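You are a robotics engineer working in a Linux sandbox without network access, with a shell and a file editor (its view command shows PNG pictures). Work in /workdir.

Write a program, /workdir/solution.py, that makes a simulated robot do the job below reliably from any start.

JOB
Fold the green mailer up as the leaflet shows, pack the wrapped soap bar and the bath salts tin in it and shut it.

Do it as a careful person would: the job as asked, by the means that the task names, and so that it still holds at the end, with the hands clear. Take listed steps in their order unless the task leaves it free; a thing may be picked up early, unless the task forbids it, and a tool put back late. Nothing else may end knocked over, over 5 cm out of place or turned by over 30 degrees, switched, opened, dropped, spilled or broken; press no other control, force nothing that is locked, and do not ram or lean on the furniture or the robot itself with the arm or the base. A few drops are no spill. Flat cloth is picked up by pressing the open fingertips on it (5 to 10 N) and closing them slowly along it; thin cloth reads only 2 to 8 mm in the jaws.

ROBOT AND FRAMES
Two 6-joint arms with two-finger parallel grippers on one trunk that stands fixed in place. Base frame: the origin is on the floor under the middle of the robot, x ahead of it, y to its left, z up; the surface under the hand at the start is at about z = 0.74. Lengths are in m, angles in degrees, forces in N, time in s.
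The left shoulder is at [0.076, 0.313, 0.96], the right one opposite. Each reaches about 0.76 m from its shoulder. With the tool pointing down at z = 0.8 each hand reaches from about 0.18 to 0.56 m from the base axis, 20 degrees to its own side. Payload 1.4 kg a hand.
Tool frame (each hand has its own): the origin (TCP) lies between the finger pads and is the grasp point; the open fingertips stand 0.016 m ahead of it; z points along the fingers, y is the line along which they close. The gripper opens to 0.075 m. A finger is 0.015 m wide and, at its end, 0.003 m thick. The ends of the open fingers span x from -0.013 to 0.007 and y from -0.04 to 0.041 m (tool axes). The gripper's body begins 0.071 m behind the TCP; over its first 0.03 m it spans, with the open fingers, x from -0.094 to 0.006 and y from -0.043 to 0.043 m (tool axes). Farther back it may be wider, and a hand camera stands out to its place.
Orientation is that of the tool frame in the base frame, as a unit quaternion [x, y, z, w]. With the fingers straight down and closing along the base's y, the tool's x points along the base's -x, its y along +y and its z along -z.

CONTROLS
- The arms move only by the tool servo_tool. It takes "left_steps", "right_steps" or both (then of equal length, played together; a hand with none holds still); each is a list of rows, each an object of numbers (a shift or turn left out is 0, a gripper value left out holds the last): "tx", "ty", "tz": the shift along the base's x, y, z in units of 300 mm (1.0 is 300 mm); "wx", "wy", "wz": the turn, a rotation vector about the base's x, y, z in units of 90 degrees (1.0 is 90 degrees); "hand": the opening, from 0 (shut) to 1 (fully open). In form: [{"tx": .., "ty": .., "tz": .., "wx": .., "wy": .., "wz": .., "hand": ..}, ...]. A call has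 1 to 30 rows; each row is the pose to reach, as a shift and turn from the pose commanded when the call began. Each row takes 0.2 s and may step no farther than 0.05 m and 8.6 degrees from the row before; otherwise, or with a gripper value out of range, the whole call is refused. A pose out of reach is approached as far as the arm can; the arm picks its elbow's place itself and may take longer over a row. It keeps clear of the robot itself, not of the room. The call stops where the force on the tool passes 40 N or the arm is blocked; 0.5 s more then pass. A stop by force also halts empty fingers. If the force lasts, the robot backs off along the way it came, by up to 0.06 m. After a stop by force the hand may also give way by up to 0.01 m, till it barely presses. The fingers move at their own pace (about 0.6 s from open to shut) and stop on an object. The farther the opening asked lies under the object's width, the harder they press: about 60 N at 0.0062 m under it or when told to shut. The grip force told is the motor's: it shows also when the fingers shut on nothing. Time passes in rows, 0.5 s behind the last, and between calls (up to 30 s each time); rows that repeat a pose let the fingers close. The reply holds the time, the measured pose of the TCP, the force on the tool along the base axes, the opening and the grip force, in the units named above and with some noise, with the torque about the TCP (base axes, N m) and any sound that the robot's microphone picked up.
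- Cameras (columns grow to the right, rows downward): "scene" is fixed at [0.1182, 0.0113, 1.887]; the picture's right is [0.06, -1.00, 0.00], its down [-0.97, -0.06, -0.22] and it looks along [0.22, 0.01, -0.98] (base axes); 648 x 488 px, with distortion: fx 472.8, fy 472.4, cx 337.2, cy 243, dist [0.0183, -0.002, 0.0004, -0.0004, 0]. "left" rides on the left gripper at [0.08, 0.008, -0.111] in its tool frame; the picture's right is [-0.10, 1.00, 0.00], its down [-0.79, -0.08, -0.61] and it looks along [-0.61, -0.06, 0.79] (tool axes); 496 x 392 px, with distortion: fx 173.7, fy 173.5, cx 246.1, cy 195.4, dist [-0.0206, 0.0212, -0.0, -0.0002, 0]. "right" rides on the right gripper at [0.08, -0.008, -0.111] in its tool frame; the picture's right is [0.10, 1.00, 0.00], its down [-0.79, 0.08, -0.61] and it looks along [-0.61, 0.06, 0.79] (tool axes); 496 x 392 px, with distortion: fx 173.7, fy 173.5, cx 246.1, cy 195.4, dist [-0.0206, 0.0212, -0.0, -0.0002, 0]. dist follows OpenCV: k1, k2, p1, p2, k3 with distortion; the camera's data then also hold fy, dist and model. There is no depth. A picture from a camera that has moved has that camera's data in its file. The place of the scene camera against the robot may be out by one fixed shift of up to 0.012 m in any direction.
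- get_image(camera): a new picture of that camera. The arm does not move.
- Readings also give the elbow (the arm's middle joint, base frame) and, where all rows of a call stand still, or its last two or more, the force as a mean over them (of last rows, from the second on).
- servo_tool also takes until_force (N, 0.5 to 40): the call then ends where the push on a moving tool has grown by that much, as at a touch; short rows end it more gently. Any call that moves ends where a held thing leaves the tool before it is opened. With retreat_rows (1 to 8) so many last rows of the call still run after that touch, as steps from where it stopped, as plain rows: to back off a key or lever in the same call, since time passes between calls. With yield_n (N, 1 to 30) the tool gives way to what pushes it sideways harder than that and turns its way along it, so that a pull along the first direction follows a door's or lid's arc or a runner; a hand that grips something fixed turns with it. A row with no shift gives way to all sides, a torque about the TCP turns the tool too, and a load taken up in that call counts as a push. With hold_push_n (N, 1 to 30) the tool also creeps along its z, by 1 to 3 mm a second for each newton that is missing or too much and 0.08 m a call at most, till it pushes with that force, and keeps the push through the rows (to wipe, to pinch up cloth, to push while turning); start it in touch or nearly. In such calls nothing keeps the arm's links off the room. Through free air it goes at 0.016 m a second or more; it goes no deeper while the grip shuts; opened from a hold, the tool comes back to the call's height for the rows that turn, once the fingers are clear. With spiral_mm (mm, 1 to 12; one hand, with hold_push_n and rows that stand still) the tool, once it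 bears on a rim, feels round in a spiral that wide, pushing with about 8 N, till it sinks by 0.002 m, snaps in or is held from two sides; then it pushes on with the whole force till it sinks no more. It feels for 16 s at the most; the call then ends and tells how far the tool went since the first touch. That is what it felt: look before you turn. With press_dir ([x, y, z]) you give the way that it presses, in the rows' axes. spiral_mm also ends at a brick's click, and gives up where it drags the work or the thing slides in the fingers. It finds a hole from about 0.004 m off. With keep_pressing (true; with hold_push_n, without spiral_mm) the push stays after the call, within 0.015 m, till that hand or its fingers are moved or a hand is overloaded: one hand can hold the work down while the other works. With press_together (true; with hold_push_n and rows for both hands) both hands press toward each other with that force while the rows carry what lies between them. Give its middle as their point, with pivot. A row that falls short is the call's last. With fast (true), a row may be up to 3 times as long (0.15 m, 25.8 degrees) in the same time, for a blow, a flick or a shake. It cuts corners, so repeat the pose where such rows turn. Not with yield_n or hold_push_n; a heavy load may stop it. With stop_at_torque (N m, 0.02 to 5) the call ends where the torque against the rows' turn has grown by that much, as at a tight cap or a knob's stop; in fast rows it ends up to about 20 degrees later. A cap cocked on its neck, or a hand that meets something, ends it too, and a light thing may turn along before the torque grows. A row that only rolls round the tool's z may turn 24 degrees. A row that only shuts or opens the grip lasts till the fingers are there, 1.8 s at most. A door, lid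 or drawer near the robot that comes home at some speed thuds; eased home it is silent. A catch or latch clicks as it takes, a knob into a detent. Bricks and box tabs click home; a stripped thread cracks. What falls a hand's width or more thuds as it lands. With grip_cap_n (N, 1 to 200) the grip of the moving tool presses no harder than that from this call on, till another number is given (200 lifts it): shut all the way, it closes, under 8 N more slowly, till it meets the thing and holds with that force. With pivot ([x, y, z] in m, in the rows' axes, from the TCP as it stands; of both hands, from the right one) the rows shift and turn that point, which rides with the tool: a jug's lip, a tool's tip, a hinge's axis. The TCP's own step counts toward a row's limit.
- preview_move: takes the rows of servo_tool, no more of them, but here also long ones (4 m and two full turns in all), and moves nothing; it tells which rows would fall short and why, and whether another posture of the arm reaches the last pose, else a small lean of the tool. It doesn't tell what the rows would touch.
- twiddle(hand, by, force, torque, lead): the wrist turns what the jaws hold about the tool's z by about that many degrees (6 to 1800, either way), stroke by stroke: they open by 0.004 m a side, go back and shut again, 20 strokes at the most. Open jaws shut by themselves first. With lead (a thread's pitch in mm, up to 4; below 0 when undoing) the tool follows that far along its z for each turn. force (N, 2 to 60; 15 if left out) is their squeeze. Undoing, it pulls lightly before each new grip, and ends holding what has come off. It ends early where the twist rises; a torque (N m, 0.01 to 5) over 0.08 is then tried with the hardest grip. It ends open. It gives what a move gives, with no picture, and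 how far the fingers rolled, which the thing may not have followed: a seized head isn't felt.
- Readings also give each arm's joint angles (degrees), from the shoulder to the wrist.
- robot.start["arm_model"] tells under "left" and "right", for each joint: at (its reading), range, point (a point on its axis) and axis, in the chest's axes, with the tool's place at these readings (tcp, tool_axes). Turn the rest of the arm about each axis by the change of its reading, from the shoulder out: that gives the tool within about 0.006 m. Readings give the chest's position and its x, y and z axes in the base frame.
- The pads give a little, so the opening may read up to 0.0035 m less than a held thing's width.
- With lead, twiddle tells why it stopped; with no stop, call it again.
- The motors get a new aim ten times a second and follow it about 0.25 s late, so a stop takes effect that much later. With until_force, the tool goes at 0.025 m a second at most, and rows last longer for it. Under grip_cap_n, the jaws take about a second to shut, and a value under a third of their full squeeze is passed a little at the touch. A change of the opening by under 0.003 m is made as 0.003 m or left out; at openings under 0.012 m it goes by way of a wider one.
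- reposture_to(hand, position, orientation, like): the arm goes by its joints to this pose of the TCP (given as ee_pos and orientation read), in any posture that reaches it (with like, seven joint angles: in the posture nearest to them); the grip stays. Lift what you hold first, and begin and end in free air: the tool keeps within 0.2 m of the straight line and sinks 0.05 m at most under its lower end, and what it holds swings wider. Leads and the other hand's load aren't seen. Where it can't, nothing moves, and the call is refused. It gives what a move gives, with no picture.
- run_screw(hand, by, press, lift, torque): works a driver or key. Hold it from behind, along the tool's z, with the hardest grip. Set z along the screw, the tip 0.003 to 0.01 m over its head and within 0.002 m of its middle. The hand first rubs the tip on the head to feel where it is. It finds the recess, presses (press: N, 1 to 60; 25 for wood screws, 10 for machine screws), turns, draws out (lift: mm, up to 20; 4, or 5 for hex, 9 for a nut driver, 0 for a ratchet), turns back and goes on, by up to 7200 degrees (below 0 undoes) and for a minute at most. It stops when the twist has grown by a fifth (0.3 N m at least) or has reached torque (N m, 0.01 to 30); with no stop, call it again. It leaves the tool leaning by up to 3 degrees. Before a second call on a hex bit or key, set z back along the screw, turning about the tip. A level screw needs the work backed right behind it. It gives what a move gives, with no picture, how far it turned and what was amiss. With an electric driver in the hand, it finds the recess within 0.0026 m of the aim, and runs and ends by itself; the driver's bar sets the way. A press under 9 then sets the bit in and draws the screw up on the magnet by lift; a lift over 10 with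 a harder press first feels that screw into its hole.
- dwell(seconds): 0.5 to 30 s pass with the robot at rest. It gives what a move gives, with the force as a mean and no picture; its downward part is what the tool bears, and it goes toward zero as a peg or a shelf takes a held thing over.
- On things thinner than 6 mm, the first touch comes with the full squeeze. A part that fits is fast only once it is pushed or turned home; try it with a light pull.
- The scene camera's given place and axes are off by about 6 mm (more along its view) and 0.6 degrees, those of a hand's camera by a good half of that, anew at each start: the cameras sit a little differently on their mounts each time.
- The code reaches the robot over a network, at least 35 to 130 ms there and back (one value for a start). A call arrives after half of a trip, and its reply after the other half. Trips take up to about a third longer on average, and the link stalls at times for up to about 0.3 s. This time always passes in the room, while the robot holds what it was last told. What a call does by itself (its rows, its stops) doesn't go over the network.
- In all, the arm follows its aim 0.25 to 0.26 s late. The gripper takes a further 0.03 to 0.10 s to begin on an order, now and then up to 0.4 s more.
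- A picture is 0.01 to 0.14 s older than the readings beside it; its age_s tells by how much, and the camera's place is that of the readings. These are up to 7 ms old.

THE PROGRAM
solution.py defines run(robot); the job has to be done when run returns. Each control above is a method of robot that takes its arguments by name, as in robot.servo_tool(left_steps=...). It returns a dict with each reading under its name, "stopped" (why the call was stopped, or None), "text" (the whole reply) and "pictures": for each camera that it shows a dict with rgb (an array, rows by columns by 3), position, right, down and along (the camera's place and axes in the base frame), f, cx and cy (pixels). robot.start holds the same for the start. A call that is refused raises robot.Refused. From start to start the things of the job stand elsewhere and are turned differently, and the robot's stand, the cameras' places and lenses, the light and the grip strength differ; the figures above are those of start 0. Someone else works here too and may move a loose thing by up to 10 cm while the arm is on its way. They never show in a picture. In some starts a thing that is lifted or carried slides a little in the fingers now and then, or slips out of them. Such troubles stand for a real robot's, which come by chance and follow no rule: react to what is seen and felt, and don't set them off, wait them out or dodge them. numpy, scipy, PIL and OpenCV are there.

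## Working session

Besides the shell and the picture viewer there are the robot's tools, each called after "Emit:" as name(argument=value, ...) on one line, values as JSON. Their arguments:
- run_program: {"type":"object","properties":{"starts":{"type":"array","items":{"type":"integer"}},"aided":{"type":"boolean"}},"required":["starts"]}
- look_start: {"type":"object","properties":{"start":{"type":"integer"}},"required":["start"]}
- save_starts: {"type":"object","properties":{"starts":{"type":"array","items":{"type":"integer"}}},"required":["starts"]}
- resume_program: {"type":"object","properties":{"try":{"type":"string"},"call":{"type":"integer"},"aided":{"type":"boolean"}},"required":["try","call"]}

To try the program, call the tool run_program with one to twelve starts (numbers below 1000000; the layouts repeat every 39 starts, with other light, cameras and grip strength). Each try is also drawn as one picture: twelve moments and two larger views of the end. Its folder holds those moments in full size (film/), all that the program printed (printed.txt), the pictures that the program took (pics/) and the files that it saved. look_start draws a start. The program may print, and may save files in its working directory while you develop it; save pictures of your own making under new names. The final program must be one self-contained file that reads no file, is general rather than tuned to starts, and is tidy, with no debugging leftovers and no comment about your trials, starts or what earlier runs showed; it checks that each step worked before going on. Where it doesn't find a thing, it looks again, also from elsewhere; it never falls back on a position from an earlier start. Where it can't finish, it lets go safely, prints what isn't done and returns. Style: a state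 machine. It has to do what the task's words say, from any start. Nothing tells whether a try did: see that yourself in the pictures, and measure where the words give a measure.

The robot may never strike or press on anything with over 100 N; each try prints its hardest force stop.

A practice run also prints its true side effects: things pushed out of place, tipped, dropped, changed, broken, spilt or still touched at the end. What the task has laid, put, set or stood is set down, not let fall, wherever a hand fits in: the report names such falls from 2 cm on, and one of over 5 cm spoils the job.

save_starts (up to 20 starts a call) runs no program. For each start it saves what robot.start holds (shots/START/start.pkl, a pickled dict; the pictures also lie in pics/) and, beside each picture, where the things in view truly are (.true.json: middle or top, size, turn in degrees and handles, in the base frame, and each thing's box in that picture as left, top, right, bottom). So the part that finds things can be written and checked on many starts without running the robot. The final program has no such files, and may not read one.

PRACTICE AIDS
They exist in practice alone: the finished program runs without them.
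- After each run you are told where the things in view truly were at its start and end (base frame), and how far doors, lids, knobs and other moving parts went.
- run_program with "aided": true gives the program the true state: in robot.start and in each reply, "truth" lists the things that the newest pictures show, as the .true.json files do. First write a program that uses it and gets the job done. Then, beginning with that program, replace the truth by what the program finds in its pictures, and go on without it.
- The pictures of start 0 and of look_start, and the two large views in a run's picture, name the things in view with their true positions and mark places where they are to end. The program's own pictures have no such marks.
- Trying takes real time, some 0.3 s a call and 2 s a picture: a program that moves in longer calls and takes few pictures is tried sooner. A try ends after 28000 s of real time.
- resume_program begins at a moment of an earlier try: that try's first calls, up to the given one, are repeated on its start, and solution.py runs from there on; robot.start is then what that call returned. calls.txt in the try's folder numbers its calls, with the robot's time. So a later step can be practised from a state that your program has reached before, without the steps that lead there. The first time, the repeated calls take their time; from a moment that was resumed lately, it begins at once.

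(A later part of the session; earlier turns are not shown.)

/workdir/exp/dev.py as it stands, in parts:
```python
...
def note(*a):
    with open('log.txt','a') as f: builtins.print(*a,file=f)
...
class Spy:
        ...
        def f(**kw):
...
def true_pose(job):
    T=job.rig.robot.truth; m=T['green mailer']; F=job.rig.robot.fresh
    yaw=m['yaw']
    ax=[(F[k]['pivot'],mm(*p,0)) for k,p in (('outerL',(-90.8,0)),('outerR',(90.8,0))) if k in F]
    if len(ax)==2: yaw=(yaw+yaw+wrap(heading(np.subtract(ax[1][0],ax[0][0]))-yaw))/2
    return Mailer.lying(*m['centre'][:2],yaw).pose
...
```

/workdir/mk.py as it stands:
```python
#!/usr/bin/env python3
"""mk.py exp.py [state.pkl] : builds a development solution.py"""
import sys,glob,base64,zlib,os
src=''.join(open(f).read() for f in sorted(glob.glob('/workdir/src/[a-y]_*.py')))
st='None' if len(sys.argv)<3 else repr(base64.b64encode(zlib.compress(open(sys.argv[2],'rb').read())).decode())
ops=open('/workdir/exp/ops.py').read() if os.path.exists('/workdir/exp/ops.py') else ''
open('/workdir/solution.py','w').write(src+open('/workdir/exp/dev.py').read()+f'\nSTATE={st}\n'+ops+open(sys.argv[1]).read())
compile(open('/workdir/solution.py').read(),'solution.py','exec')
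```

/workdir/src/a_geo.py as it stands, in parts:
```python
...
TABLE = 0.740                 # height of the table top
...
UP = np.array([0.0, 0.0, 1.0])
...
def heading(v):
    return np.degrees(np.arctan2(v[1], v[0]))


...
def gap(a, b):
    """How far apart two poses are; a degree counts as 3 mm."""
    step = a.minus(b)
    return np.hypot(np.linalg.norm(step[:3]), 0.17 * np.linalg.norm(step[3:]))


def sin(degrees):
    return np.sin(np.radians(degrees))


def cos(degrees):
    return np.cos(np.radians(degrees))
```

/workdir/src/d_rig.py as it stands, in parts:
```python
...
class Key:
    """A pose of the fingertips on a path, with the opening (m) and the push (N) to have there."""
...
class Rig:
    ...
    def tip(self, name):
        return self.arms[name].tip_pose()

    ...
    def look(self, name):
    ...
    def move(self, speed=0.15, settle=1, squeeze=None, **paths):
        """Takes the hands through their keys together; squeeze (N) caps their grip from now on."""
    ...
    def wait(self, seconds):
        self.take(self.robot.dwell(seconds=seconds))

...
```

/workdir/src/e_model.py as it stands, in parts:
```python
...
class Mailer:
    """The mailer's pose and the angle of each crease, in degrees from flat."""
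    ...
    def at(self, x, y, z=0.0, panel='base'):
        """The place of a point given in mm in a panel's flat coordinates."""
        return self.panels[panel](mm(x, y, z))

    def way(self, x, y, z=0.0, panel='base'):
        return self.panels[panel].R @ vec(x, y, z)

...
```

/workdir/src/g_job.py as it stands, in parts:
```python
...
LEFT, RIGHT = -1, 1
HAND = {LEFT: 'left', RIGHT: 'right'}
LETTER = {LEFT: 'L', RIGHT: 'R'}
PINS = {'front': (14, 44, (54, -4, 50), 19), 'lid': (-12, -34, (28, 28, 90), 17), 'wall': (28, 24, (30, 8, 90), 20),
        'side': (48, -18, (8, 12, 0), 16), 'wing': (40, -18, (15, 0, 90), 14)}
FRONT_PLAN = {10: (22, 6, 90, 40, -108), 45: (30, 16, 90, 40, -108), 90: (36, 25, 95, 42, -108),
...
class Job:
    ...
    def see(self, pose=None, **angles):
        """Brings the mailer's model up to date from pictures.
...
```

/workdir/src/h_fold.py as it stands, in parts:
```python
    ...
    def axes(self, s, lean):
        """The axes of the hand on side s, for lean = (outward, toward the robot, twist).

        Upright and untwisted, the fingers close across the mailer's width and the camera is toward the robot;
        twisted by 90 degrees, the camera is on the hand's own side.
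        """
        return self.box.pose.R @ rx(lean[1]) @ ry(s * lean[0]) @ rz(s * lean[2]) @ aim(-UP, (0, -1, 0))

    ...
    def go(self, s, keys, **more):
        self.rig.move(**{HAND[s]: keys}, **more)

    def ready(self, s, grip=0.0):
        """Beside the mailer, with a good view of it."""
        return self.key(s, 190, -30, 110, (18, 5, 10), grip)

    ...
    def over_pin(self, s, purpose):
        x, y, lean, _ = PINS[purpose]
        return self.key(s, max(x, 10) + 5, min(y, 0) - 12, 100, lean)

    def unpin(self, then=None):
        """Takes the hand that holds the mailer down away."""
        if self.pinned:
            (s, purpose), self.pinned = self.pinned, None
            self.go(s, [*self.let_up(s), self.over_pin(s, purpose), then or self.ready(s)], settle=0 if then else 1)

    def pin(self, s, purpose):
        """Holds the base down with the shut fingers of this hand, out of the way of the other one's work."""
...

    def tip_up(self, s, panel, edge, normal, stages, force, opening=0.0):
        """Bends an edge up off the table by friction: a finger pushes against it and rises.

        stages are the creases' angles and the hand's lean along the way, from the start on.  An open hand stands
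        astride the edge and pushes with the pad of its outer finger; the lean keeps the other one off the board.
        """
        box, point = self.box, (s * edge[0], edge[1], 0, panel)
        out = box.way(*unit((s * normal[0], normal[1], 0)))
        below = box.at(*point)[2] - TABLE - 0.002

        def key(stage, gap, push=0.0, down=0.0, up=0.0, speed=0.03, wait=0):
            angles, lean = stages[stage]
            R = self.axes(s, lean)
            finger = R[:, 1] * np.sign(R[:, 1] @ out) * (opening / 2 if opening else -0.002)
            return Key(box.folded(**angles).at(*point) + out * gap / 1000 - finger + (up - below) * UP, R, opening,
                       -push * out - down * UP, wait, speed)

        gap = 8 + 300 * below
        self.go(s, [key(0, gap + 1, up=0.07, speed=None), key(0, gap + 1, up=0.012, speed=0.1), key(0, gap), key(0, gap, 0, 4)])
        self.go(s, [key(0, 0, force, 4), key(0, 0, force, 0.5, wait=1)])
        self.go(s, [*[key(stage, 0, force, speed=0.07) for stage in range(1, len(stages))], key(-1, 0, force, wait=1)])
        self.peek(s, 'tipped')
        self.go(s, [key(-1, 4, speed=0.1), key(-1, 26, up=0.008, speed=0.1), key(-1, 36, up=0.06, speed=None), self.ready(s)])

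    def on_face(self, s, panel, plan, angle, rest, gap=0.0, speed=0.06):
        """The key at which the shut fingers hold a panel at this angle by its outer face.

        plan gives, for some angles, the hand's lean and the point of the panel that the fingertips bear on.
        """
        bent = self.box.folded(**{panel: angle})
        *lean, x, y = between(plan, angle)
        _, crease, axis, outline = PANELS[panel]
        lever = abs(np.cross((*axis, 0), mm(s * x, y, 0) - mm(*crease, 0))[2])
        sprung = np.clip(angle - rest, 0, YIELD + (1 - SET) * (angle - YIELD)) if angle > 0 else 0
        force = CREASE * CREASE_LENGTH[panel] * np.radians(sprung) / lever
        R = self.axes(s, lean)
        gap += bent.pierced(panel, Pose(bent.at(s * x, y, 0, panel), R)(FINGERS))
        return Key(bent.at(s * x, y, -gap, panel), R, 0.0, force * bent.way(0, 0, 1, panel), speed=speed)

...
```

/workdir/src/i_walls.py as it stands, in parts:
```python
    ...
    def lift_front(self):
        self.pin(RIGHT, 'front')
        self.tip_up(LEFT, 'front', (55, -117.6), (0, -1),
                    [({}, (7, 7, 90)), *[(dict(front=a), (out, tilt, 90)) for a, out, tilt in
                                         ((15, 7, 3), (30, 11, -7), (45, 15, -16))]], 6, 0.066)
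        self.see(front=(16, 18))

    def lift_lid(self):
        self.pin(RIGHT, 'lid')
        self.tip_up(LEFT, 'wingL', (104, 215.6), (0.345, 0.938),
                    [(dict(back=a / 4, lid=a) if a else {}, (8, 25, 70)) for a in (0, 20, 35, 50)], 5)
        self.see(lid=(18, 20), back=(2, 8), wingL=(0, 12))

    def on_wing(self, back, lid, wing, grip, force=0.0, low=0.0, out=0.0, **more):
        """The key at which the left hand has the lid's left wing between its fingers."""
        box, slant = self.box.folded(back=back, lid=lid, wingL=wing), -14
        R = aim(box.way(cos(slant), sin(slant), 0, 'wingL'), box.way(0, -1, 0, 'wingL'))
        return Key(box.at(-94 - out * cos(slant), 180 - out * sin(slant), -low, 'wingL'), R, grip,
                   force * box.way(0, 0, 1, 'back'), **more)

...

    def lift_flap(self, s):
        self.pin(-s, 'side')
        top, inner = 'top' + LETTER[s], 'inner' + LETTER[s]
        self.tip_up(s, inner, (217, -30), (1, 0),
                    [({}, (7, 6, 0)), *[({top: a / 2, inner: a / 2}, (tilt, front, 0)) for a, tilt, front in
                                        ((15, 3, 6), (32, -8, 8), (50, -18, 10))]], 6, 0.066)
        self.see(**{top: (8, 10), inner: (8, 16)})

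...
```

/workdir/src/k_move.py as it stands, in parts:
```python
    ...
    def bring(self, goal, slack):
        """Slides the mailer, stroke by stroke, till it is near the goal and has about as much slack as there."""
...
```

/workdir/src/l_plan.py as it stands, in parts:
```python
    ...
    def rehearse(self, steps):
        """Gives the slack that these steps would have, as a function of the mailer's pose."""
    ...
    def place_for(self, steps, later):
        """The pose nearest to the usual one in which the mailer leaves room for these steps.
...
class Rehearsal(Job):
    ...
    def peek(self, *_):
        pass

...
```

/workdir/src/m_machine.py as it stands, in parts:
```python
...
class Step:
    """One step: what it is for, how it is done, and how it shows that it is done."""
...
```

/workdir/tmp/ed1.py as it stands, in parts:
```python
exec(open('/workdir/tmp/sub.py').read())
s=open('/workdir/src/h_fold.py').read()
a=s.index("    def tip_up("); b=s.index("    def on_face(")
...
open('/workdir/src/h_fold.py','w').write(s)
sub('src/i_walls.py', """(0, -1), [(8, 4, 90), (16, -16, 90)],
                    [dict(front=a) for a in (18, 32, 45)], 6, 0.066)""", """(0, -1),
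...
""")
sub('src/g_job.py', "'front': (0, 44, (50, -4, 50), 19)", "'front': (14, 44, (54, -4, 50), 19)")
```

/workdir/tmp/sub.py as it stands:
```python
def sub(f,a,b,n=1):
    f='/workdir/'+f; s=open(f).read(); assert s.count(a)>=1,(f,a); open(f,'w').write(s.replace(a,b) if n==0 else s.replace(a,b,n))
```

```bash
cd /workdir && python3 - <<'E'
exec(open('/workdir/tmp/sub.py').read())
s=open('src/h_fold.py').read()
a=s.index('    def tip_up('); b=s.index('    def on_face(')
s=s[:a]+'''    def tip_up(self, s, panel, edge, lever, along):
        """Bends an edge up off the table by friction, while the hand that holds the mailer down pushes back.

        The open hand stands astride the edge, leaning along it by so much, pushes with the pad of its outer finger and
        rises.  lever is the distance (mm) from the edge to the crease.
        """
        box, name, holding = self.box, HAND[s], self.rig.keys[HAND[-s]]
        out = box.way(0, -1) if panel == 'front' else box.way(s, 0)
        start, opening = box.at(s * edge[0], edge[1], 0, panel) * (1, 1, 0) + (TABLE + 0.004) * UP, 0.066

        def key(angle, tilt, push=0.0, gap=0.0, down=0.0, up=0.0, speed=0.04, wait=0):
            R = self.axes(s, (along, tilt, 90) if panel == 'front' else (tilt, along, 0))
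            finger = R[:, 1] * np.sign(R[:, 1] @ out) * opening / 2
            place = start + ((gap - lever * (1 - cos(angle))) * out + (up + lever * sin(angle)) * UP) / 1000
            return Key(place - finger, R, opening, -push * out - down * UP, wait, speed)

        def braced(*keys):
            self.rig.move(**{name: list(keys), HAND[-s]: [
                Key(holding.pose.t, holding.pose.R, push=holding.push - 0.8 * out * (key.push @ out)) for key in keys]})
            return self.rig.tip(name).t

        tilt, force = LIFT[0]
        self.go(s, [key(0, tilt, gap=9, up=70, speed=None), key(0, tilt, gap=9, up=10, speed=0.1), key(0, tilt, gap=8),
                    key(0, tilt, gap=8, down=4)])
        first = braced(*[key(0, tilt, force * share, down=4) for share in (0.3, 0.7, 1)], key(0, tilt, force, down=0.8, wait=1))
        for angle, (tilt, force) in list(LIFT.items())[1:]:
            gone = (braced(key(angle, tilt, force)) - first) * 1000
            note('      lift', angle, np.round([gone @ out, gone[2]], 1))
            if gone[2] > lever * sin(28) or gone @ out < -18:
                break
        self.peek(s, 'tipped')
        braced(key(angle, tilt, gap=25, speed=0.1), key(angle, tilt, gap=34, up=40, speed=0.1))
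        self.go(s, self.ready(s))

'''+s[b:]
open('src/h_fold.py','w').write(s)
sub('src/g_job.py',"PINS = {'front': (14, 44, (54, -4, 50), 19), ","LIFT = {0: (7, 6), 4: (7, 9), 8: (6, 12), 11: (5, 12), 14: (4, 12), 17: (2, 12), 20: (0, 12), 24: (-3, 12)}\nPINS = {'front': (14, 44, (54, -4, 50), 22), 'on lid': (40, 178, (30, 28, 80), 22), ")
sub('src/g_job.py',"'side': (48, -18, (8, 12, 0), 16),","'side': (48, -18, (8, 12, 0), 16), 'flap': (48, -22, (8, 12, 0), 22),")
s=open('src/i_walls.py').read()
a=s.index("        self.tip_up(LEFT, 'front'"); b=s.index("        self.see(front=(16, 18))")
s=s[:a]+"        self.tip_up(LEFT, 'front', (55, -117.6), 61.6, 5)\n"+s[b:]
a=s.index("    def lift_lid("); b=s.index("    def on_wing(")
s=s[:a]+'''    def lift_wing(self):
        self.pin(RIGHT, 'on lid')
        self.tip_up(LEFT, 'wingL', (135.5, 184), 53, 20)
        self.see(wingL=(14, 18))

'''+s[b:]
a=s.index("        self.tip_up(s, inner"); b=s.index("        self.see(**{top: (8, 10)")
s=s[:a]+"        self.tip_up(s, inner, (217, -24), 62, 7)\n"+s[b:]
s=s.replace("""    def lift_flap(self, s):
        self.pin(-s, 'side')""","""    def lift_flap(self, s):
        self.pin(-s, 'flap')""")
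open('src/i_walls.py','w').write(s)
sub('src/h_fold.py',"return self.key(s, max(x, 10) + 5, min(y, 0) - 12, 100, lean)","return self.key(s, max(x, 10) + 5, (y if y > 118 else min(y, 0)) - 12, 100, lean)")
E
cat > exp/e80.py <<'E'
def main(job):
    job.lift_front()
    job.lift_flap(LEFT); job.lift_flap(RIGHT)
    job.unpin()
    st=[Step('w',lambda j:j.lift_wing(),None)]
    goal=job.place_for(st,[]); note('goal',goal.t,heading(goal.R[:,0]),gap(goal,job.box.pose),job.rehearse(st)(job.box.pose))
    if job.rehearse(st)(job.box.pose)<3: job.bring(goal,job.rehearse(st))
    job.lift_wing()
E
./mk.py exp/e80.py runs/091_start5/state_80.pkl
```

```text
(no output)
```

Emit:
resume_program(try="091_start5", call=80, aided=true)

```text
start 5: the program ran to its end; ended at 245 s after 87 calls; force stops 0; side effects: pillow box lid is still touched; picture: runs/098_start5/film.png
truly, at the start (base frame, m): green mailer middle [0.339, 0.135, 0.741], turned -120.0 degrees; wrapped soap bar middle [0.478, 0.261, 0.751], turned 83.0 degrees; green mailer inside top [0.343, 0.133, 0.742], turned -120.0 degrees; bath salts tin middle [0.578, -0.073, 0.749], turned -6.0 degrees; green mailer left front ear middle [0.321, 0.276, 0.741], turned to -0.0 degrees (shut 90.0, open 0.0); green mailer front wall middle [0.264, 0.178, 0.741], turned to -0.0 degrees (shut 90.0, open 0.0); green mailer left outer wall middle [0.4, 0.241, 0.741], turned to -0.0 degrees (shut 90.0, open 0.0); green mailer left wall top middle [0.416, 0.27, 0.741], turned to 0.0 degrees (shut 90.0, open 0.0); green mailer left inner wall middle [0.433, 0.298, 0.741], turned to -0.0 degrees (shut 90.0, open 0.0); green mailer left back ear middle [0.47, 0.191, 0.741], turned to 0.0 degrees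 (shut 90.0, open 0.0); green mailer back wall middle [0.415, 0.092, 0.741], turned to 0.0 degrees (shut 90.0, open 0.0); green mailer right front ear middle [0.209, 0.079, 0.741], turned to -0.0 degrees (shut 90.0, open 0.0); green mailer right outer wall middle [0.279, 0.029, 0.741], turned to -0.0 degrees (shut 90.0, open 0.0); leaflet middle [0.626, -0.365, 0.873], turned -77.0 degrees; green mailer right wall top middle [0.262, 0.0, 0.741], turned to -0.0 degrees (shut 90.0, open 0.0); green mailer left lid wing middle [0.543, 0.14, 0.741], turned to 0.0 degrees (shut 90.0, open 0.0)
truly, at the end (base frame, m): green mailer middle [0.387, 0.016, 0.741], turned -83.0 degrees; wrapped soap bar middle [0.518, 0.454, 0.749], turned 4.0 degrees; green mailer inside top [0.391, 0.017, 0.742], turned -83.0 degrees; bath salts tin middle [0.366, -0.472, 0.749], turned -10.0 degrees; green mailer right lid wing middle [0.573, -0.067, 0.741], turned to 0.2 degrees (shut 90.0, open 0.0); green mailer lid middle [0.558, 0.038, 0.741], turned to 0.0 degrees (shut 90.0, open 0.0); green mailer tuck flap middle [0.64, 0.049, 0.741], turned to 0.1 degrees (shut 90.0, open 0.0); green mailer back wall middle [0.473, 0.027, 0.741], turned to -0.1 degrees (shut 90.0, open 0.0); green mailer right back ear middle [0.486, -0.085, 0.741], turned to 0.1 degrees (shut 90.0, open 0.0); green mailer left inner wall middle [0.363, 0.203, 0.741], turned to 0.1 degrees (shut 90.0, open 0.0); green mailer left wall top middle [0.367, 0.17, 0.741], turned to -0.0 degrees (shut 90.0, open 0.0); green mailer left outer wall middle [0.371, 0.137, 0.741], turned to -0.0 degrees (shut 90.0, open 0.0); green mailer left front ear middle [0.288, 0.118, 0.741], turned to 0.0 degrees (shut 90.0, open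 0.0); green mailer left lid wing middle [0.546, 0.143, 0.741], turned to 0.0 degrees (shut 90.0, open 0.0); green mailer right outer wall middle [0.402, -0.105, 0.741], turned to 0.1 degrees (shut 90.0, open 0.0); green mailer left back ear middle [0.457, 0.139, 0.741], turned to 0.1 degrees (shut 90.0, open 0.0)
truly, parts that move: green mailer left front ear turns from 90 (shut) to 0 (open) degrees: -0 at the start, -0 to -0 on the way, 0 at the end; green mailer front wall turns from 90 (shut) to 0 (open) degrees: -0 at the start, -0 to 1.3 on the way, 0.2 at the end; green mailer left outer wall turns from 90 (shut) to 0 (open) degrees: -0 at the start, -0.1 to 0.1 on the way, -0 at the end; green mailer left wall top turns from 90 (shut) to 0 (open) degrees: 0 at the start, -0.1 to 0 on the way, -0 at the end; green mailer left inner wall turns from 90 (shut) to 0 (open) degrees: -0 at the start, -0 to 0.1 on the way, 0.1 at the end; green mailer left back ear turns from 90 (shut) to 0 (open) degrees: 0 at the start, 0 to 0.1 on the way, 0.1 at the end; green mailer back wall turns from 90 (shut) to 0 (open) degrees: 0 at the start, -0.1 to 0 on the way, -0.1 at the end; green mailer right front ear turns from 90 (shut) to 0 (open) degrees: -0 at the start, -0 to -0 on the way, 0 at the end
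```

```bash
cd /workdir && ./lg 230
```

```text
== /workdir/runs/098_start5
[84] SEE 0.86 0.2s at [0.368 0.013] -89.6 off [ 0.2  0.2 -0. ] err [ 0.5  2.6 -0. ] tilt 0 
      lift 4 [-3.1  2.9]
      lift 8 [-69.6  37. ]
[89]   . tipped M [0.378, 0.004, 0.741] yaw -92.0 tilt 0 
   [89]  left tip [0.3541 0.0459 0.785 ] box [-33.5 -13.7  44. ] err [ 70.6 -21.1  29. ] [ -4.1 -14.7   1.6] F [-0.1, 0.5, -0.8] w 0.066
[97] SEE 0.88 0.5s at [0.368 0.012] -90.5 off [ 0.4 -0.4 -0.9] err [0.8 2.3 0.1] tilt 0 front*=-0(-0)
[102] SEE 0.85 0.2s at [0.368 0.012] -90.4 off [-0.  -0.2  0.1] err [0.8 2.1 0.1] tilt 0 front=0(+0)
      lift 4 [-10.    6.7]
      lift 8 [-24.8  11.6]
[107]   . tipped M [0.378, 0.004, 0.741] yaw -92.0 tilt 0 
   [107]  left tip [0.3483 0.1456 0.7659] box [-133.5  -21.    24.9] err [  3.1 -50.1   9.8] [-11.4  -1.   -2.4] F [2.3, 1.0, -2.2] w 0.066
[115] SEE 0.87 0.6s at [0.369 0.012] -90.4 off [ 0.3  0.1 -0. ] err [1.1 2.1 0.1] tilt 0 front=-1(-1) topL*=-5(-5) innerL*=4(+4)
[120] SEE 0.85 0.2s at [0.368 0.012] -90.4 off [-1.2 -0.1 -0. ] err [ 0.9  2.  -0.1] tilt 0 front=1(+1) topL=-4(-4) innerL=5(+5)
      lift 4 [-2.   4.6]
      lift 8 [-2.5 10.5]
      lift 11 [-3.6 14.2]
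      lift 14 [-4.6 17.5]
      lift 17 [-6.2 20.2]
      lift 20 [-8.1 24. ]
      lift 24 [-11.7  28.7]
[130]   . tipped M [0.377, 0.004, 0.741] yaw -92.0 tilt 0 topR=12 innerR=20
   [130]  right tip [ 0.3382 -0.1596  0.7741] box [171.8 -28.   33.1] err [-4.1  6.9  6.5] [2.  0.8 1. ] F [-4.8, -12.8, 6.1] w 0.0672
[138] SEE 0.90 0.6s at [0.368 0.011] -90.4 off [ 0.8 -0.7  0. ] err [1.7 1.3 0.2] tilt 0 front=-0(-0) topR*=3(+4) innerR*=-1(-5) topL=-4(-4) innerL=5(+5)
      lift 4 [-0.1  3.7]
      lift 8 [-0.6  6.8]
      lift 11 [-1.1  9. ]
      lift 14 [-1.7 11.2]
      lift 17 [-2.5 12.8]
      lift 20 [-3.4 14.3]
      lift 24 [-4.8 16.2]
      lift 4 [-0.1  3.7]
      lift 8 [-0.6  6.8]
      lift 11 [-1.1  9. ]
      lift 14 [-1.7 11.2]
      lift 17 [-2.5 12.8]
      lift 20 [-3.4 14.3]
      lift 24 [-4.8 16.2]
      lift 4 [-0.1  3.7]
      lift 8 [-0.6  6.8]
      lift 11 [-1.1  9. ]
      lift 14 [-1.7 11.2]
      lift 17 [-2.5 12.8]
      lift 20 [-3.4 14.3]
      lift 24 [-4.8 16.2]
goal [0.38  0.025 0.741] -77.99999999992198 0.04102055792651646 0.49966680010147624
      lift 4 [-0.1  3.7]
      lift 8 [-0.6  6.8]
      lift 11 [-1.1  9. ]
      lift 14 [-1.7 11.2]
      lift 17 [-2.5 12.8]
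      lift 20 [-3.4 14.3]
      lift 24 [-4.8 16.2]
      lift 4 [-0.1  3.7]
      lift 8 [-0.6  6.8]
      lift 11 [-1.1  9. ]
      lift 14 [-1.7 11.2]
      lift 17 [-2.5 12.8]
      lift 20 [-3.4 14.3]
      lift 24 [-4.8 16.2]
   [140] down left tip [0.342  0.2021 0.7413] box [-190.7  -27.7    0.3] err [-2.7  0.7 -1.7] [0.2 0.3 0.3] F [-0.4, 1.0, 8.6] w 0.0
   [140] down right tip [ 0.342  -0.1781  0.7417] box [189.5 -24.9   0.7] err [ 0.1  0.5 -1.3] [ 0.2  0.1 -0. ] F [2.9, 0.7, 9.9] w 0.0
   [141] dragged left tip [0.3116 0.2069 0.742 ] box [-195.3  -58.1    1. ] err [-1.7  0.6 -0.3] [0.  0.4 0. ] F [4.3, -0.7, 3.9] w 0.0
   [141] dragged right tip [ 0.3829 -0.1684  0.7413] box [179.5  15.9   0.3] err [-12.2  -2.9  -1.5] [-0.6  2.  -0.1] F [-7.3, -1.1, 8.3] w 0.0
   [142] trimmed left tip [0.3105 0.207  0.742 ] box [-195.4  -59.2    1. ] err [-2.8  0.7 -0.2] [0.  0.4 0.1] F [5.4, -0.2, 4.6] w 0.0
   [142] trimmed right tip [ 0.3927 -0.1656  0.7412] box [176.6  25.7   0.2] err [-12.2  -2.3  -1.5] [-0.7  2.4  0.1] F [-8.3, -1.0, 7.2] w 0.0
[146] SEE 0.83 0.3s at [0.376 0.024] -81.5 off [-3.6 -1.3 -3.5] err [ 0.1  1.5 -0. ] tilt 0 front=1(+1) topR=3(+5) innerR=-1(-4) topL=-4(-4) innerL=5(+5)
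[150] SEE 0.93 0.2s at [0.376 0.024] -81.4 off [0.  0.5 0. ] err [0.1 2.  0. ] tilt 0 front=1(+1) topR=3(+4) innerR=-1(-4) topL=-5(-5) innerL=5(+5)
[154] SEE 0.75 0.2s at [0.377 0.024] -81.4 off [ 0.4 -0.2  0. ] err [0.6 1.9 0. ] tilt 0 front=1 topR=3 innerR=-1 topL=-4(-4) innerL=4(+4)
      lift 4 [-3.4  2.3]
      lift 8 [-62.2  25.2]
[159]   . tipped M [0.387, 0.016, 0.741] yaw -83.0 tilt 0 innerR=3
   [159]  left tip [0.5513 0.087  0.7706] box [-36.2 182.   29.6] err [  9.  -65.4  16. ] [-9.7 -3.9 -4.9] F [-0.2, -1.0, -2.5] w 0.0656
[167] SEE 0.82 0.5s at [0.377 0.024] -81.4 off [-0.   0.4  0. ] err [0.5 2.2 0.2] tilt 0 front=-0 topR=3 innerR=-1 topL=-4(-4) innerL=3(+3) wingL*=-1(-1)
SAVED call 167 t=245.4 end
```

```bash
cd /workdir && for r in 094 095 096 097; do grep -h "^>" runs/${r}_start5/log.txt | cut -c1-190; echo; done
```

```text
> F down start [-2.5 -1.7  3.8  7.6] last [-3.  -2.4  8.2  7.4] [-1.2, 0.0, -2.6] POP at [6.  5.  7.  0.  2.5] th 0.9 [0.378, 0.004] -91.0
> F up start [-2.6 -2.8  4.1  7.8] last [-5.8 -8.1 10.1  8.4] [-9.4, 3.0, -2.4] POP at [ 6  5  7  0 12] th 0.4 [0.38, 0.004] -92.0
> tilt up start [-1.5 -2.   3.8  7.4] last [-2.3 -2.4  9.1 14.6] [-0.3, -3.4, -2.6] HELD None th 4.3 [0.38, 0.004] -92.0
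> tilt down start [-2.1 -1.9  3.9  7.3] last [-2.8 -2.9 11.1 -1. ] [-8.5, 3.4, 0.8] HELD None th 7.7 [0.38, 0.004] -92.0
> lean out start [-1.5 -2.2  3.7  7.5] last [-3.1 -2.8  8.3  6.5] [-1.8, -2.9, -3.7] HELD None th 0.9 [0.38, 0.004] -92.0
> lean in start [-1.5 -2.1  4.   7.4] last [-1.1 -2.2  9.7  6.6] [-5.5, 5.3, 0.0] HELD None th 6.9 [0.38, 0.004] -92.0
> slow F4 start [-1.3 -1.9  3.7  7.2] last [-1.9 -3.5  9.9  7.3] [-0.3, -3.3, -2.3] POP at [10  5  7  0  4] th 0.2 [0.38, 0.004] -92.0
> slow F6 start [-2.2 -2.7  3.8  7.5] last [-3.2 -5.1 13.7  7.7] [-3.4, 1.5, -4.5] POP at [14  5  7  0  6] th -0.0 [0.38, 0.004] -92.0
> slow F8 start [-3.2 -5.5  4.   7.9] last [-3.2 -5.5  4.   7.9]  POP at [4 5 7 0 8] th -0.0 [0.382, 0.004] -92.0
> outer 12 a move was stopped: out of reach
> outer 0 start [-5.5  2.3  2.8  0.1] last [-5.8 -4.9  8.6  1.2] [-3.7, 1.1, -4.4] POP at [16  5  0  0  5] th 0.7 [0.382, 0.004] -92.0
> outer -15 start [ -3.5  -1.9   1.7 -14.5] last [ -5.1  -4.9   9.7 -14.1] [-3.9, 0.4, -3.9] HELD None th 6.8 [0.382, 0.004] -93.0

> roll in 8 start [-3.1 -2.2  5.   7.1] last [-3.1 -2.2  5.   7.1]  POP at [ 6 14  7 -8  5] th -0.0 [0.378, 0.004] -91.0
> roll out 8 start [-2.7  0.   4.5  7.1] last [-2.7  0.   4.5  7.1]  POP at [  6 -12   7  -8   5] th 1.0 [0.378, 0.004] -91.0
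> roll in -8 start [-3.5 -2.5  4.8  7.3] last [-2.3 -3.9 15.9  7.6] [-3.2, 0.1, -4.5] HELD None th 11.1 [0.379, 0.004] -92.0
> roll out -8 start [  4.  -21.3   6.8  11. ] last [  5.5 -26.   22.7  11.9] [1.0, -0.8, -3.0] HELD None th -0.0 [0.379, 0.004] -92.0
> F9 start [-4.1 -3.6  4.2  7.5] last [-5.6 -6.4 15.   7.7] [-6.9, 1.1, -3.5] POP at [17  5  7  0  9] th 0.1 [0.379, 0.004] -92.0
> F12 start [-4.5 -5.8  4.4  7.9] last [ -5.8 -14.   32.3  -0.4] [-15.2, 5.5, 4.6] POP at [28  5 -6  0 12] th 11.8 [0.38, 0.004] -92.0
```

View /workdir/runs/098_start5/film.png

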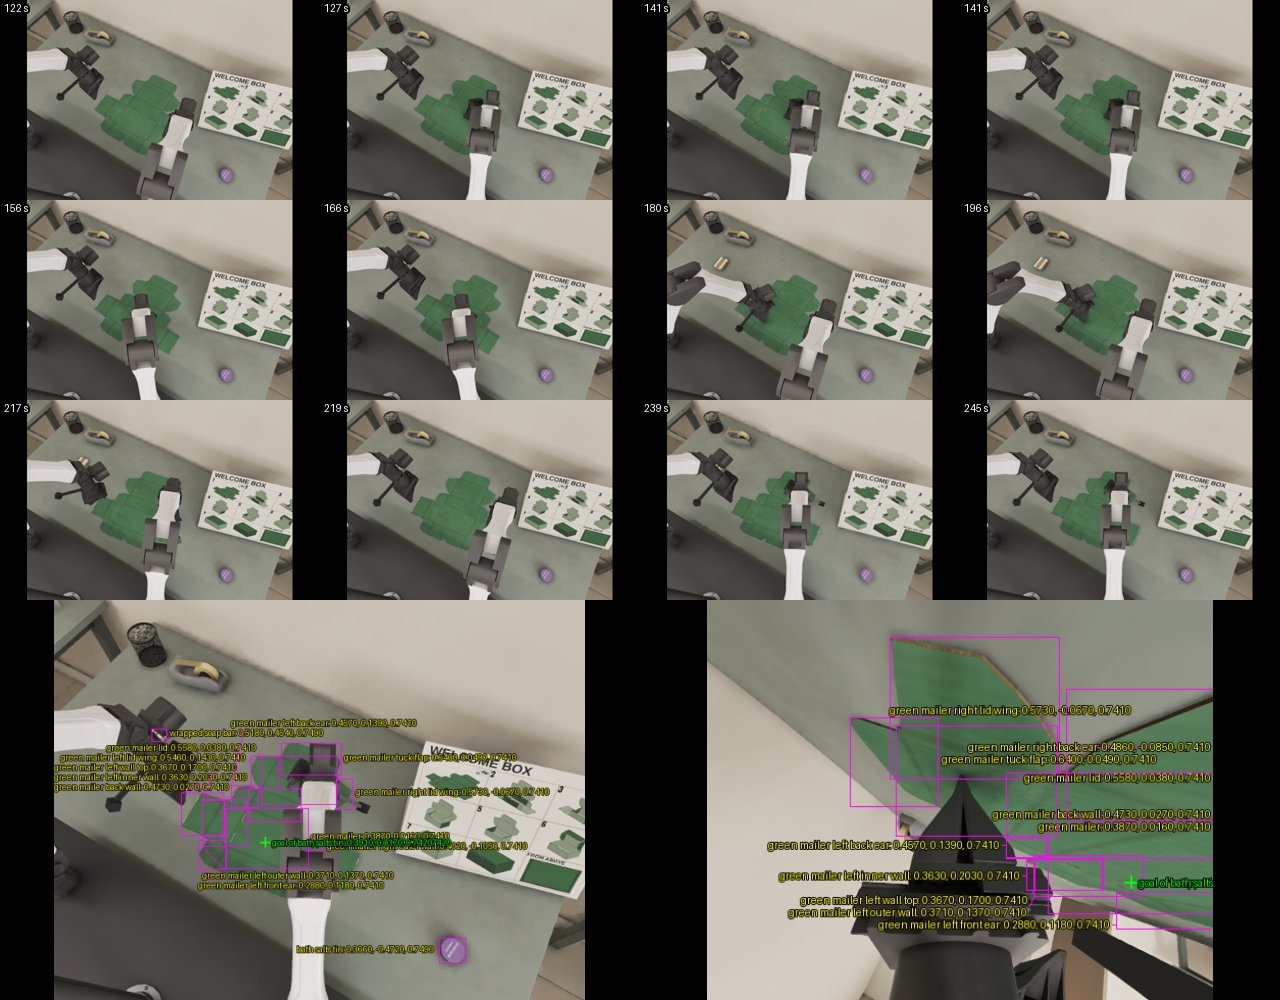

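```bash
cd /workdir && cat > exp/e81.py <<'E'
def probe(self,tag,seq,s=LEFT,panel='front',edge=(55,-117.6),opening=66,down=4,counter=0.8,hold=0.8,names=('front',)):
    """seq: (rise mm, along, tilt, F, dwell)"""
    box = self.box; out = box.way(0,-1) if panel=='front' else box.way(s,0); name=HAND[s]; other=HAND[-s]
    start=box.at(s*edge[0],edge[1],0,panel)*(1,1,0)+(TABLE+0.004)*UP
    def acr(R): return R[:,1]*np.sign(R[:,1]@out)*(opening/2000 if opening else -0.0025)
    def key(st, gap=0, push=1, down=0.0, speed=0.04, wait=0,up=0):
        h,o,t,F=st[:4]; R=self.axes(s,(o,t,90) if panel=='front' else (t,o,0))
        return Key(start+(h/1000+up)*UP + out * (gap-h*h/124) / 1000-acr(R), R, opening/1000, -push*F * out - down * UP, wait, speed)
    def loc():
        p=self.rig.tip(name); f=(p.t+acr(p.R)-start)*1000
        return np.array([f@out,f[2]+4,np.degrees(np.arcsin(-p.R[:,2]@out))])
    def th():
        self.rig.look(name); T=self.rig.robot.fresh
        return sum(T[n]['now'] for n in names if n in T) if names[0] in T else np.nan
    k=seq[0]; pk=self.rig.keys[other]
    def pin(F): return Key(pk.pose.t,pk.pose.R,push=pk.push+counter*F*out)
    try:
        self.go(s,[key(k,9,0,up=0.03,speed=None),key(k,9,0,up=0.01,speed=0.1),key(k,8,0),key(k,8,0,down)]); a=loc()
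        self.rig.move(**{name:[key(k,0,0.3,down),key(k,0,0.7,down),key(k,0,1,down,wait=2)],other:[pin(f*k[3]) for f in (0,.4,1)]}); b=loc()
        self.go(s,key(k,0,1,hold,wait=1)); c=last=loc(); txt=''
        for st in seq[1:]:
            if len(st)>4: self.rig.wait(st[4])
            else: self.rig.move(**{name:key(st),other:pin(st[3])})
            l=loc()
            if l[0]<last[0]-6: txt+=' POP'; break
            t=th(); last=l; txt+=f' | {l[0]-c[0]:.1f} {l[1]-c[1]:.1f} {61.6*sin(t):.1f}'
        note('>',tag,'down',np.round(a,1),'pushed',np.round(b,1),'eased',np.round(c,1),'\n>    ',txt)
        self.rig.move(**{name:[key(st,25,0,speed=0.1),key(st,30,0,up=0.03,speed=0.1)],other:pin(0)})
        self.rig.look('scene'); self.box=Mailer(self.shift@true_pose(self),self.box.angles)
    except Trouble as t: note('>',tag,t)
def main(job):
    PINS['front']=(-15,44,(46,-4,50),22)
    job.pin(RIGHT,'front')
    job.go(LEFT,job.key(LEFT,45,-130,70,(20,-18,90)))
    E=(40,-117.6)
    probe(job,'steps F6',[(h,5,7,6) for h in np.arange(0,16,1.5)],edge=E)
    probe(job,'dwell F6',[(0,5,7,6),(3,5,7,6),(6,5,7,6),(6,5,7,6,3),(6,5,7,6,6),(6,5,7,6,12)],edge=E)
    probe(job,'tilt14 F6',[(h,0,14,6) for h in np.arange(0,16,2)],edge=E)
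    probe(job,'shut -8 F6',[(h,0,-8,6) for h in np.arange(0,18,2)],edge=E,opening=0)
    job.go(LEFT,job.ready(LEFT))
    job.pin(RIGHT,'flap')
    probe(job,'flapL',[(h,7,7,6) for h in np.arange(0,22,2)],LEFT,'innerL',(217,-24),names=('innerL','topL'))
    job.go(LEFT,job.ready(LEFT))
    job.pin(LEFT,'flap')
    probe(job,'flapR',[(h,7,7,6) for h in np.arange(0,22,2)],RIGHT,'innerR',(217,-24),names=('innerR','topR'))
E
./mk.py exp/e81.py runs/091_start5/state_80.pkl
```

```text
(no output)
```

Emit:
resume_program(try="091_start5", call=80, aided=true)

```text
start 5: the program ran to its end; ended at 263 s after 137 calls; force stops 0; side effects: pillow box is still touched; picture: runs/099_start5/film.png
truly, at the start (base frame, m): green mailer middle [0.339, 0.135, 0.741], turned -120.0 degrees; wrapped soap bar middle [0.478, 0.261, 0.751], turned 83.0 degrees; green mailer inside top [0.343, 0.133, 0.742], turned -120.0 degrees; bath salts tin middle [0.578, -0.073, 0.749], turned -6.0 degrees; green mailer left front ear middle [0.321, 0.276, 0.741], turned to -0.0 degrees (shut 90.0, open 0.0); green mailer front wall middle [0.264, 0.178, 0.741], turned to -0.0 degrees (shut 90.0, open 0.0); green mailer left outer wall middle [0.4, 0.241, 0.741], turned to -0.0 degrees (shut 90.0, open 0.0); green mailer left wall top middle [0.416, 0.27, 0.741], turned to 0.0 degrees (shut 90.0, open 0.0); green mailer left inner wall middle [0.433, 0.298, 0.741], turned to -0.0 degrees (shut 90.0, open 0.0); green mailer left back ear middle [0.47, 0.191, 0.741], turned to 0.0 degrees (shut 90.0, open 0.0); green mailer back wall middle [0.415, 0.092, 0.741], turned to 0.0 degrees (shut 90.0, open 0.0); green mailer right front ear middle [0.209, 0.079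, 0.741], turned to -0.0 degrees (shut 90.0, open 0.0); green mailer right outer wall middle [0.279, 0.029, 0.741], turned to -0.0 degrees (shut 90.0, open 0.0); leaflet middle [0.626, -0.365, 0.873], turned -77.0 degrees; green mailer right wall top middle [0.262, 0.0, 0.741], turned to -0.0 degrees (shut 90.0, open 0.0); green mailer left lid wing middle [0.543, 0.14, 0.741], turned to 0.0 degrees (shut 90.0, open 0.0)
truly, at the end (base frame, m): green mailer middle [0.378, 0.004, 0.741], turned -91.0 degrees; wrapped soap bar middle [0.518, 0.454, 0.749], turned 4.0 degrees; green mailer inside top [0.382, 0.004, 0.742], turned -91.0 degrees; bath salts tin middle [0.366, -0.472, 0.749], turned -10.0 degrees; green mailer right inner wall middle [0.374, -0.184, 0.742], turned to 0.8 degrees (shut 90.0, open 0.0); green mailer front wall middle [0.291, 0.006, 0.741], turned to 0.0 degrees (shut 90.0, open 0.0); green mailer left outer wall middle [0.38, 0.126, 0.741], turned to 0.2 degrees (shut 90.0, open 0.0); green mailer left front ear middle [0.294, 0.119, 0.741], turned to -0.0 degrees (shut 90.0, open 0.0); green mailer right wall top middle [0.375, -0.151, 0.741], turned to 0.7 degrees (shut 90.0, open 0.0); green mailer left wall top middle [0.38, 0.159, 0.741], turned to -0.2 degrees (shut 90.0, open 0.0); green mailer right outer wall middle [0.375, -0.118, 0.741], turned to -0.0 degrees (shut 90.0, open 0.0); green mailer back wall middle [0.465, 0.003, 0.741], turned to -0.0 degrees (shut 90.0, open 0.0); green mailer right front ear middle [0.29, -0.107, 0.741], turned to 0.0 degrees (shut 90.0, open 0.0); green mailer left back ear middle [0.465, 0.116, 0.741], turned to 0.0 degrees (shut 90.0, open 0.0); green mailer left inner wall middle [0.381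, 0.192, 0.741], turned to -0.1 degrees (shut 90.0, open 0.0); green mailer right back ear middle [0.461, -0.11, 0.741], turned to 0.0 degrees (shut 90.0, open 0.0)
truly, parts that move: green mailer left front ear turns from 90 (shut) to 0 (open) degrees: -0 at the start, -0 to -0 on the way, -0 at the end; green mailer front wall turns from 90 (shut) to 0 (open) degrees: -0 at the start, -0 to 10.9 on the way, 0 at the end; green mailer left outer wall turns from 90 (shut) to 0 (open) degrees: -0 at the start, -0 to 1 on the way, 0.2 at the end; green mailer left wall top turns from 90 (shut) to 0 (open) degrees: 0 at the start, -0.2 to 8.4 on the way, -0.2 at the end; green mailer left inner wall turns from 90 (shut) to 0 (open) degrees: -0 at the start, -0.1 to 8.7 on the way, -0.1 at the end; green mailer left back ear turns from 90 (shut) to 0 (open) degrees: 0 at the start, 0 to 0 on the way, 0 at the end; green mailer back wall turns from 90 (shut) to 0 (open) degrees: 0 at the start, 0 to 0 on the way, -0 at the end; green mailer right front ear turns from 90 (shut) to 0 (open) degrees: -0 at the start, -0 to -0 on the way, 0 at the end
```

```bash
cd /workdir && ./lg 330 | grep -v SEE
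```

```text
== /workdir/runs/099_start5
> steps F6 down [11.9  3.1  6.2] pushed [-1.2  3.6  6.9] eased [-2.9  4.5  7.1] 
>      | -0.2 0.2 0.0 | -0.7 0.4 0.1 | -0.7 0.6 0.2 | -0.7 2.8 2.1 | -0.8 3.2 2.9 | -0.7 5.1 4.6 | -1.0 6.5 6.0 | -1.1 6.7 6.2 | -1.3 8.8 8.3 POP
> dwell F6 down [11.7  3.1  6.5] pushed [-1.5  3.6  7. ] eased [-3.7  4.5  7.2] 
>      | -0.4 0.6 0.1 | -0.2 2.9 2.3 | -0.3 3.1 2.6 | -0.2 3.4 3.1 | -0.6 4.1 4.0
> tilt14 F6 down [ 9.7  3.4 13.7] pushed [-1.   4.1 14. ] eased [-2.1  4.7 14.1] 
>      | -1.2 0.7 0.9 | -1.3 1.2 1.3 | -1.4 2.0 2.3 | -1.4 4.3 4.7 | -1.9 6.7 6.8 | -1.9 7.8 7.6 POP
> shut -8 F6 down [10.7  2.3 -8.1] pushed [-1.3  2.2 -7.7] eased [-4.   3.5 -7.4] 
>      | -0.1 0.3 0.1 | -0.0 2.3 2.0 | -0.3 3.7 3.4 | -0.2 5.0 4.7 | -0.5 6.1 5.9 | -0.8 9.1 8.8 | -1.2 10.2 10.1 | -1.5 11.9 11.6
> flapL down [11.5  0.4  6.3] pushed [-1.3  0.8  7.2] eased [-2.1  1.8  7.2] 
>      | -0.3 2.2 0.1 | -0.4 4.0 1.6 | -0.4 6.4 4.0 | -0.8 7.7 5.2 | -0.8 8.8 6.2 | -0.0 12.1 9.4 | -0.7 14.5 13.9 | -2.2 16.7 15.9 | -2.4 18.9 18.1 POP
> flapR down [10.5  0.8  6.4] pushed [-0.1  1.7  7. ] eased [-2.   2.5  7.3] 
>      | -0.3 0.5 0.1 | -0.4 1.2 0.1 | -0.1 3.5 1.8 | -0.3 4.9 3.5 | -0.6 8.1 6.2 | -0.9 9.5 7.7 POP
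SAVED call 217 t=262.9 end
```

```bash
cd /workdir && python3 - <<'E'
s=open('exp/e81.py').read()
s=s[:s.index('def main')]
s=s.replace("t=th(); last=l; txt+=f' | {l[0]-c[0]:.1f} {l[1]-c[1]:.1f} {61.6*sin(t):.1f}'","last=l; txt+=f' | {l[0]-c[0]:.1f} {l[1]-c[1]:.1f}'\n            if l[1]-c[1]>top: break")
s=s.replace("names=('front',)):","names=('front',),top=15):")
s=s.replace("        note('>',tag,","        txt+=f' th {th()}'\n        note('>',tag,")
s+='''def main(job):
    PINS['front']=(-15,44,(46,-4,50),22)
    job.pin(RIGHT,'front')
    job.go(LEFT,job.key(LEFT,45,-130,70,(20,-18,90)))
    E=(40,-117.6)
    for tilt,F in ((8,6),(0,6),(-8,6),(-16,6),(-8,4),(-8,3)):
        probe(job,f'shut {tilt} F{F}',[(h,0,tilt,F) for h in np.arange(0,24,3)],edge=E,opening=0)
    job.go(LEFT,job.ready(LEFT))
    for s in (LEFT,RIGHT):
        job.pin(-s,'flap'); L=LETTER[s]
        for tilt,F in ((0,6),(-8,6),(-8,4)):
            probe(job,f'flap{L} {tilt} F{F}',[(h,7,tilt,F) for h in np.arange(0,36,4)],s,'inner'+L,(217,-24),opening=0,names=('inner'+L,'top'+L),top=25)
        job.go(s,job.ready(s))
'''
open('exp/e82.py','w').write(s)
E
./mk.py exp/e82.py runs/091_start5/state_80.pkl
```

```text
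(no output)
```

Emit:
resume_program(try="091_start5", call=80, aided=true)

```text
start 5: the program ran to its end; ended at 199 s after 60 calls; force stops 1, the hardest at 45 N; side effects: pillow box is still touched; picture: runs/100_start5/film.png
truly, at the start (base frame, m): green mailer middle [0.339, 0.135, 0.741], turned -120.0 degrees; wrapped soap bar middle [0.478, 0.261, 0.751], turned 83.0 degrees; green mailer inside top [0.343, 0.133, 0.742], turned -120.0 degrees; bath salts tin middle [0.578, -0.073, 0.749], turned -6.0 degrees; green mailer left front ear middle [0.321, 0.276, 0.741], turned to -0.0 degrees (shut 90.0, open 0.0); green mailer front wall middle [0.264, 0.178, 0.741], turned to -0.0 degrees (shut 90.0, open 0.0); green mailer left outer wall middle [0.4, 0.241, 0.741], turned to -0.0 degrees (shut 90.0, open 0.0); green mailer left wall top middle [0.416, 0.27, 0.741], turned to 0.0 degrees (shut 90.0, open 0.0); green mailer left inner wall middle [0.433, 0.298, 0.741], turned to -0.0 degrees (shut 90.0, open 0.0); green mailer left back ear middle [0.47, 0.191, 0.741], turned to 0.0 degrees (shut 90.0, open 0.0); green mailer back wall middle [0.415, 0.092, 0.741], turned to 0.0 degrees (shut 90.0, open 0.0); green mailer right front ear middle [0.209, 0.079, 0.741], turned to -0.0 degrees (shut 90.0, open 0.0); green mailer right outer wall middle [0.279, 0.029, 0.741], turned to -0.0 degrees (shut 90.0, open 0.0); leaflet middle [0.626, -0.365, 0.873], turned -77.0 degrees; green mailer right wall top middle [0.262, 0.0, 0.741], turned to -0.0 degrees (shut 90.0, open 0.0); green mailer left lid wing middle [0.543, 0.14, 0.741], turned to 0.0 degrees (shut 90.0, open 0.0)
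truly, at the end (base frame, m): green mailer middle [0.307, -0.047, 0.741], turned -88.0 degrees; green mailer inside top [0.311, -0.047, 0.742], turned -88.0 degrees; bath salts tin middle [0.366, -0.472, 0.749], turned -10.0 degrees; green mailer right front ear middle [0.226, -0.163, 0.741], turned to 0.1 degrees (shut 90.0, open 0.0); green mailer right outer wall middle [0.312, -0.169, 0.741], turned to 0.0 degrees (shut 90.0, open 0.0); green mailer front wall middle [0.22, -0.05, 0.741], turned to 0.1 degrees (shut 90.0, open 0.0); green mailer right wall top middle [0.313, -0.202, 0.741], turned to -0.0 degrees (shut 90.0, open 0.0); green mailer right inner wall middle [0.315, -0.235, 0.741], turned to 0.0 degrees (shut 90.0, open 0.0); green mailer left inner wall middle [0.299, 0.141, 0.741], turned to 0.0 degrees (shut 90.0, open 0.0); green mailer right back ear middle [0.397, -0.156, 0.741], turned to 0.1 degrees (shut 90.0, open 0.0); green mailer back wall middle [0.394, -0.043, 0.741], turned to 0.0 degrees (shut 90.0, open 0.0); green mailer left wall top middle [0.3, 0.108, 0.741], turned to -0.0 degrees (shut 90.0, open 0.0); green mailer left outer wall middle [0.302, 0.075, 0.741], turned to 0.0 degrees (shut 90.0, open 0.0); green mailer left back ear middle [0.388, 0.07, 0.741], turned to 0.1 degrees (shut 90.0, open 0.0); green mailer left front ear middle [0.217, 0.063, 0.741], turned to 0.1 degrees (shut 90.0, open 0.0); green mailer left lid wing middle [0.476, 0.066, 0.741], turned to 0.0 degrees (shut 90.0, open 0.0)
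truly, parts that move: green mailer left front ear turns from 90 (shut) to 0 (open) degrees: -0 at the start, -0 to 0.1 on the way, 0.1 at the end; green mailer front wall turns from 90 (shut) to 0 (open) degrees: -0 at the start, -0 to 13.7 on the way, 0.1 at the end; green mailer left outer wall turns from 90 (shut) to 0 (open) degrees: -0 at the start, -0 to -0 on the way, 0 at the end; green mailer left wall top turns from 90 (shut) to 0 (open) degrees: 0 at the start, 0 to 0 on the way, -0 at the end; green mailer left inner wall turns from 90 (shut) to 0 (open) degrees: -0 at the start, -0 to 0.1 on the way, 0 at the end; green mailer left back ear turns from 90 (shut) to 0 (open) degrees: 0 at the start, 0 to 0.1 on the way, 0.1 at the end; green mailer back wall turns from 90 (shut) to 0 (open) degrees: 0 at the start, 0 to 0 on the way, 0 at the end; green mailer right front ear turns from 90 (shut) to 0 (open) degrees: -0 at the start, -0 to 0.1 on the way, 0.1 at the end
```

```bash
cd /workdir && ./lg 200 | grep -v SEE
```

```text
== /workdir/runs/100_start5
> shut 8 F6 down [10.8  3.6  7.7] pushed [-1.3  4.2  8.1] eased [-3.1  5.1  8.4] 
>      | -0.6 1.3 POP th 0.0
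> shut 8 F6 the left hand cannot reach [0.223 0.051 0.75 ]
> shut 0 F6 down [10.   2.7 -0.4] pushed [-0.7  3.1  0.4] eased [-3.2  4.2  0.7] 
>      | -0.3 1.2 | -0.5 3.8 POP th 0.6
> shut 0 F6 the left hand cannot reach [0.221 0.051 0.768]
> shut -8 F6 down [ 9.6  2.4 -8.1] pushed [ 5.1  2.4 -8.8] eased [ 4.4  3.5 -8.6] 
>      | -0.7 1.5 | -0.3 3.5 | -0.6 6.0 | -0.9 8.6 | -1.5 11.2 | -2.4 14.4 POP th 0.1
   TEXT 113 left hand out of reach, approached as far as the arm can: row 2 (row 2: the arm would meet the other arm; short by 0.007 m and 1.0 degrees)
> shut -16 F6 a move was stopped: out of reach
> shut -8 F4 down [-12.8   3.4  -4.3] pushed [-17.8   3.5  -4.6] eased [-18.1   4.2  -4.5] 
>      | -1.2 0.4 | -5.4 0.8 | -9.2 0.9 | -12.8 1.1 | -18.3 1.3 | -20.0 4.6 POP th 0.1
> shut -8 F3 down [-12.3   3.5  -4.1] pushed [-14.5   3.6  -5.6] eased [-16.7   4.5  -5.3] 
>      | -0.4 0.3 | -3.2 0.7 | -7.9 1.0 | -11.7 1.0 | -14.3 3.9 | -15.3 4.6 | -16.4 6.8 th 0.0
> shut -8 F3 the left hand cannot reach [0.201 0.042 0.765]
   TEXT 140 stopped in row 7 (right hand): the force on the tool passed its limit at 45 N 
Traceback (most recent call last):
  File "solution.py", line 2029, in run
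    try: main(job)
         ~~~~^^^^^
  File "solution.py", line 2122, in main
    job.pin(-s,'flap'); L=LETTER[s]
    ~~~~~~~^^^^^^^^^^^
  File "solution.py", line 1171, in pin
    self.go(s, [over, self.key(s, x, y, 40, lean), self.key(s, x, y, 12, lean),
    ~~~~~~~^^^^^^^^^^^^^^^^^^^^^^^^^^^^^^^^^^^^^^^^^^^^^^^^^^^^^^^^^^^^^^^^^^^^
  File "solution.py", line 1133, in go
    self.rig.move(**{HAND[s]: keys}, **more)
    ~~~~~~~~~~~~~^^^^^^^^^^^^^^^^^^^^^^^^^^^
  File "solution.py", line 381, in move
    self.send(orders, {'grip_cap_n': squeeze} if squeeze else {})
    ~~~~~~~~~^^^^^^^^^^^^^^^^^^^^^^^^^^^^^^^^^^^^^^^^^^^^^^^^^^^^
  File "solution.py", line 424, in send
    raise Trouble(f"a move was stopped: {self.reply['stopped'] or 'out of reach'}")
<run_path>.Trouble: a move was stopped: stopped in row 7 (right hand): the force on the tool passed its limit at 45 N 

SAVED call 140 t=198.8 end
```

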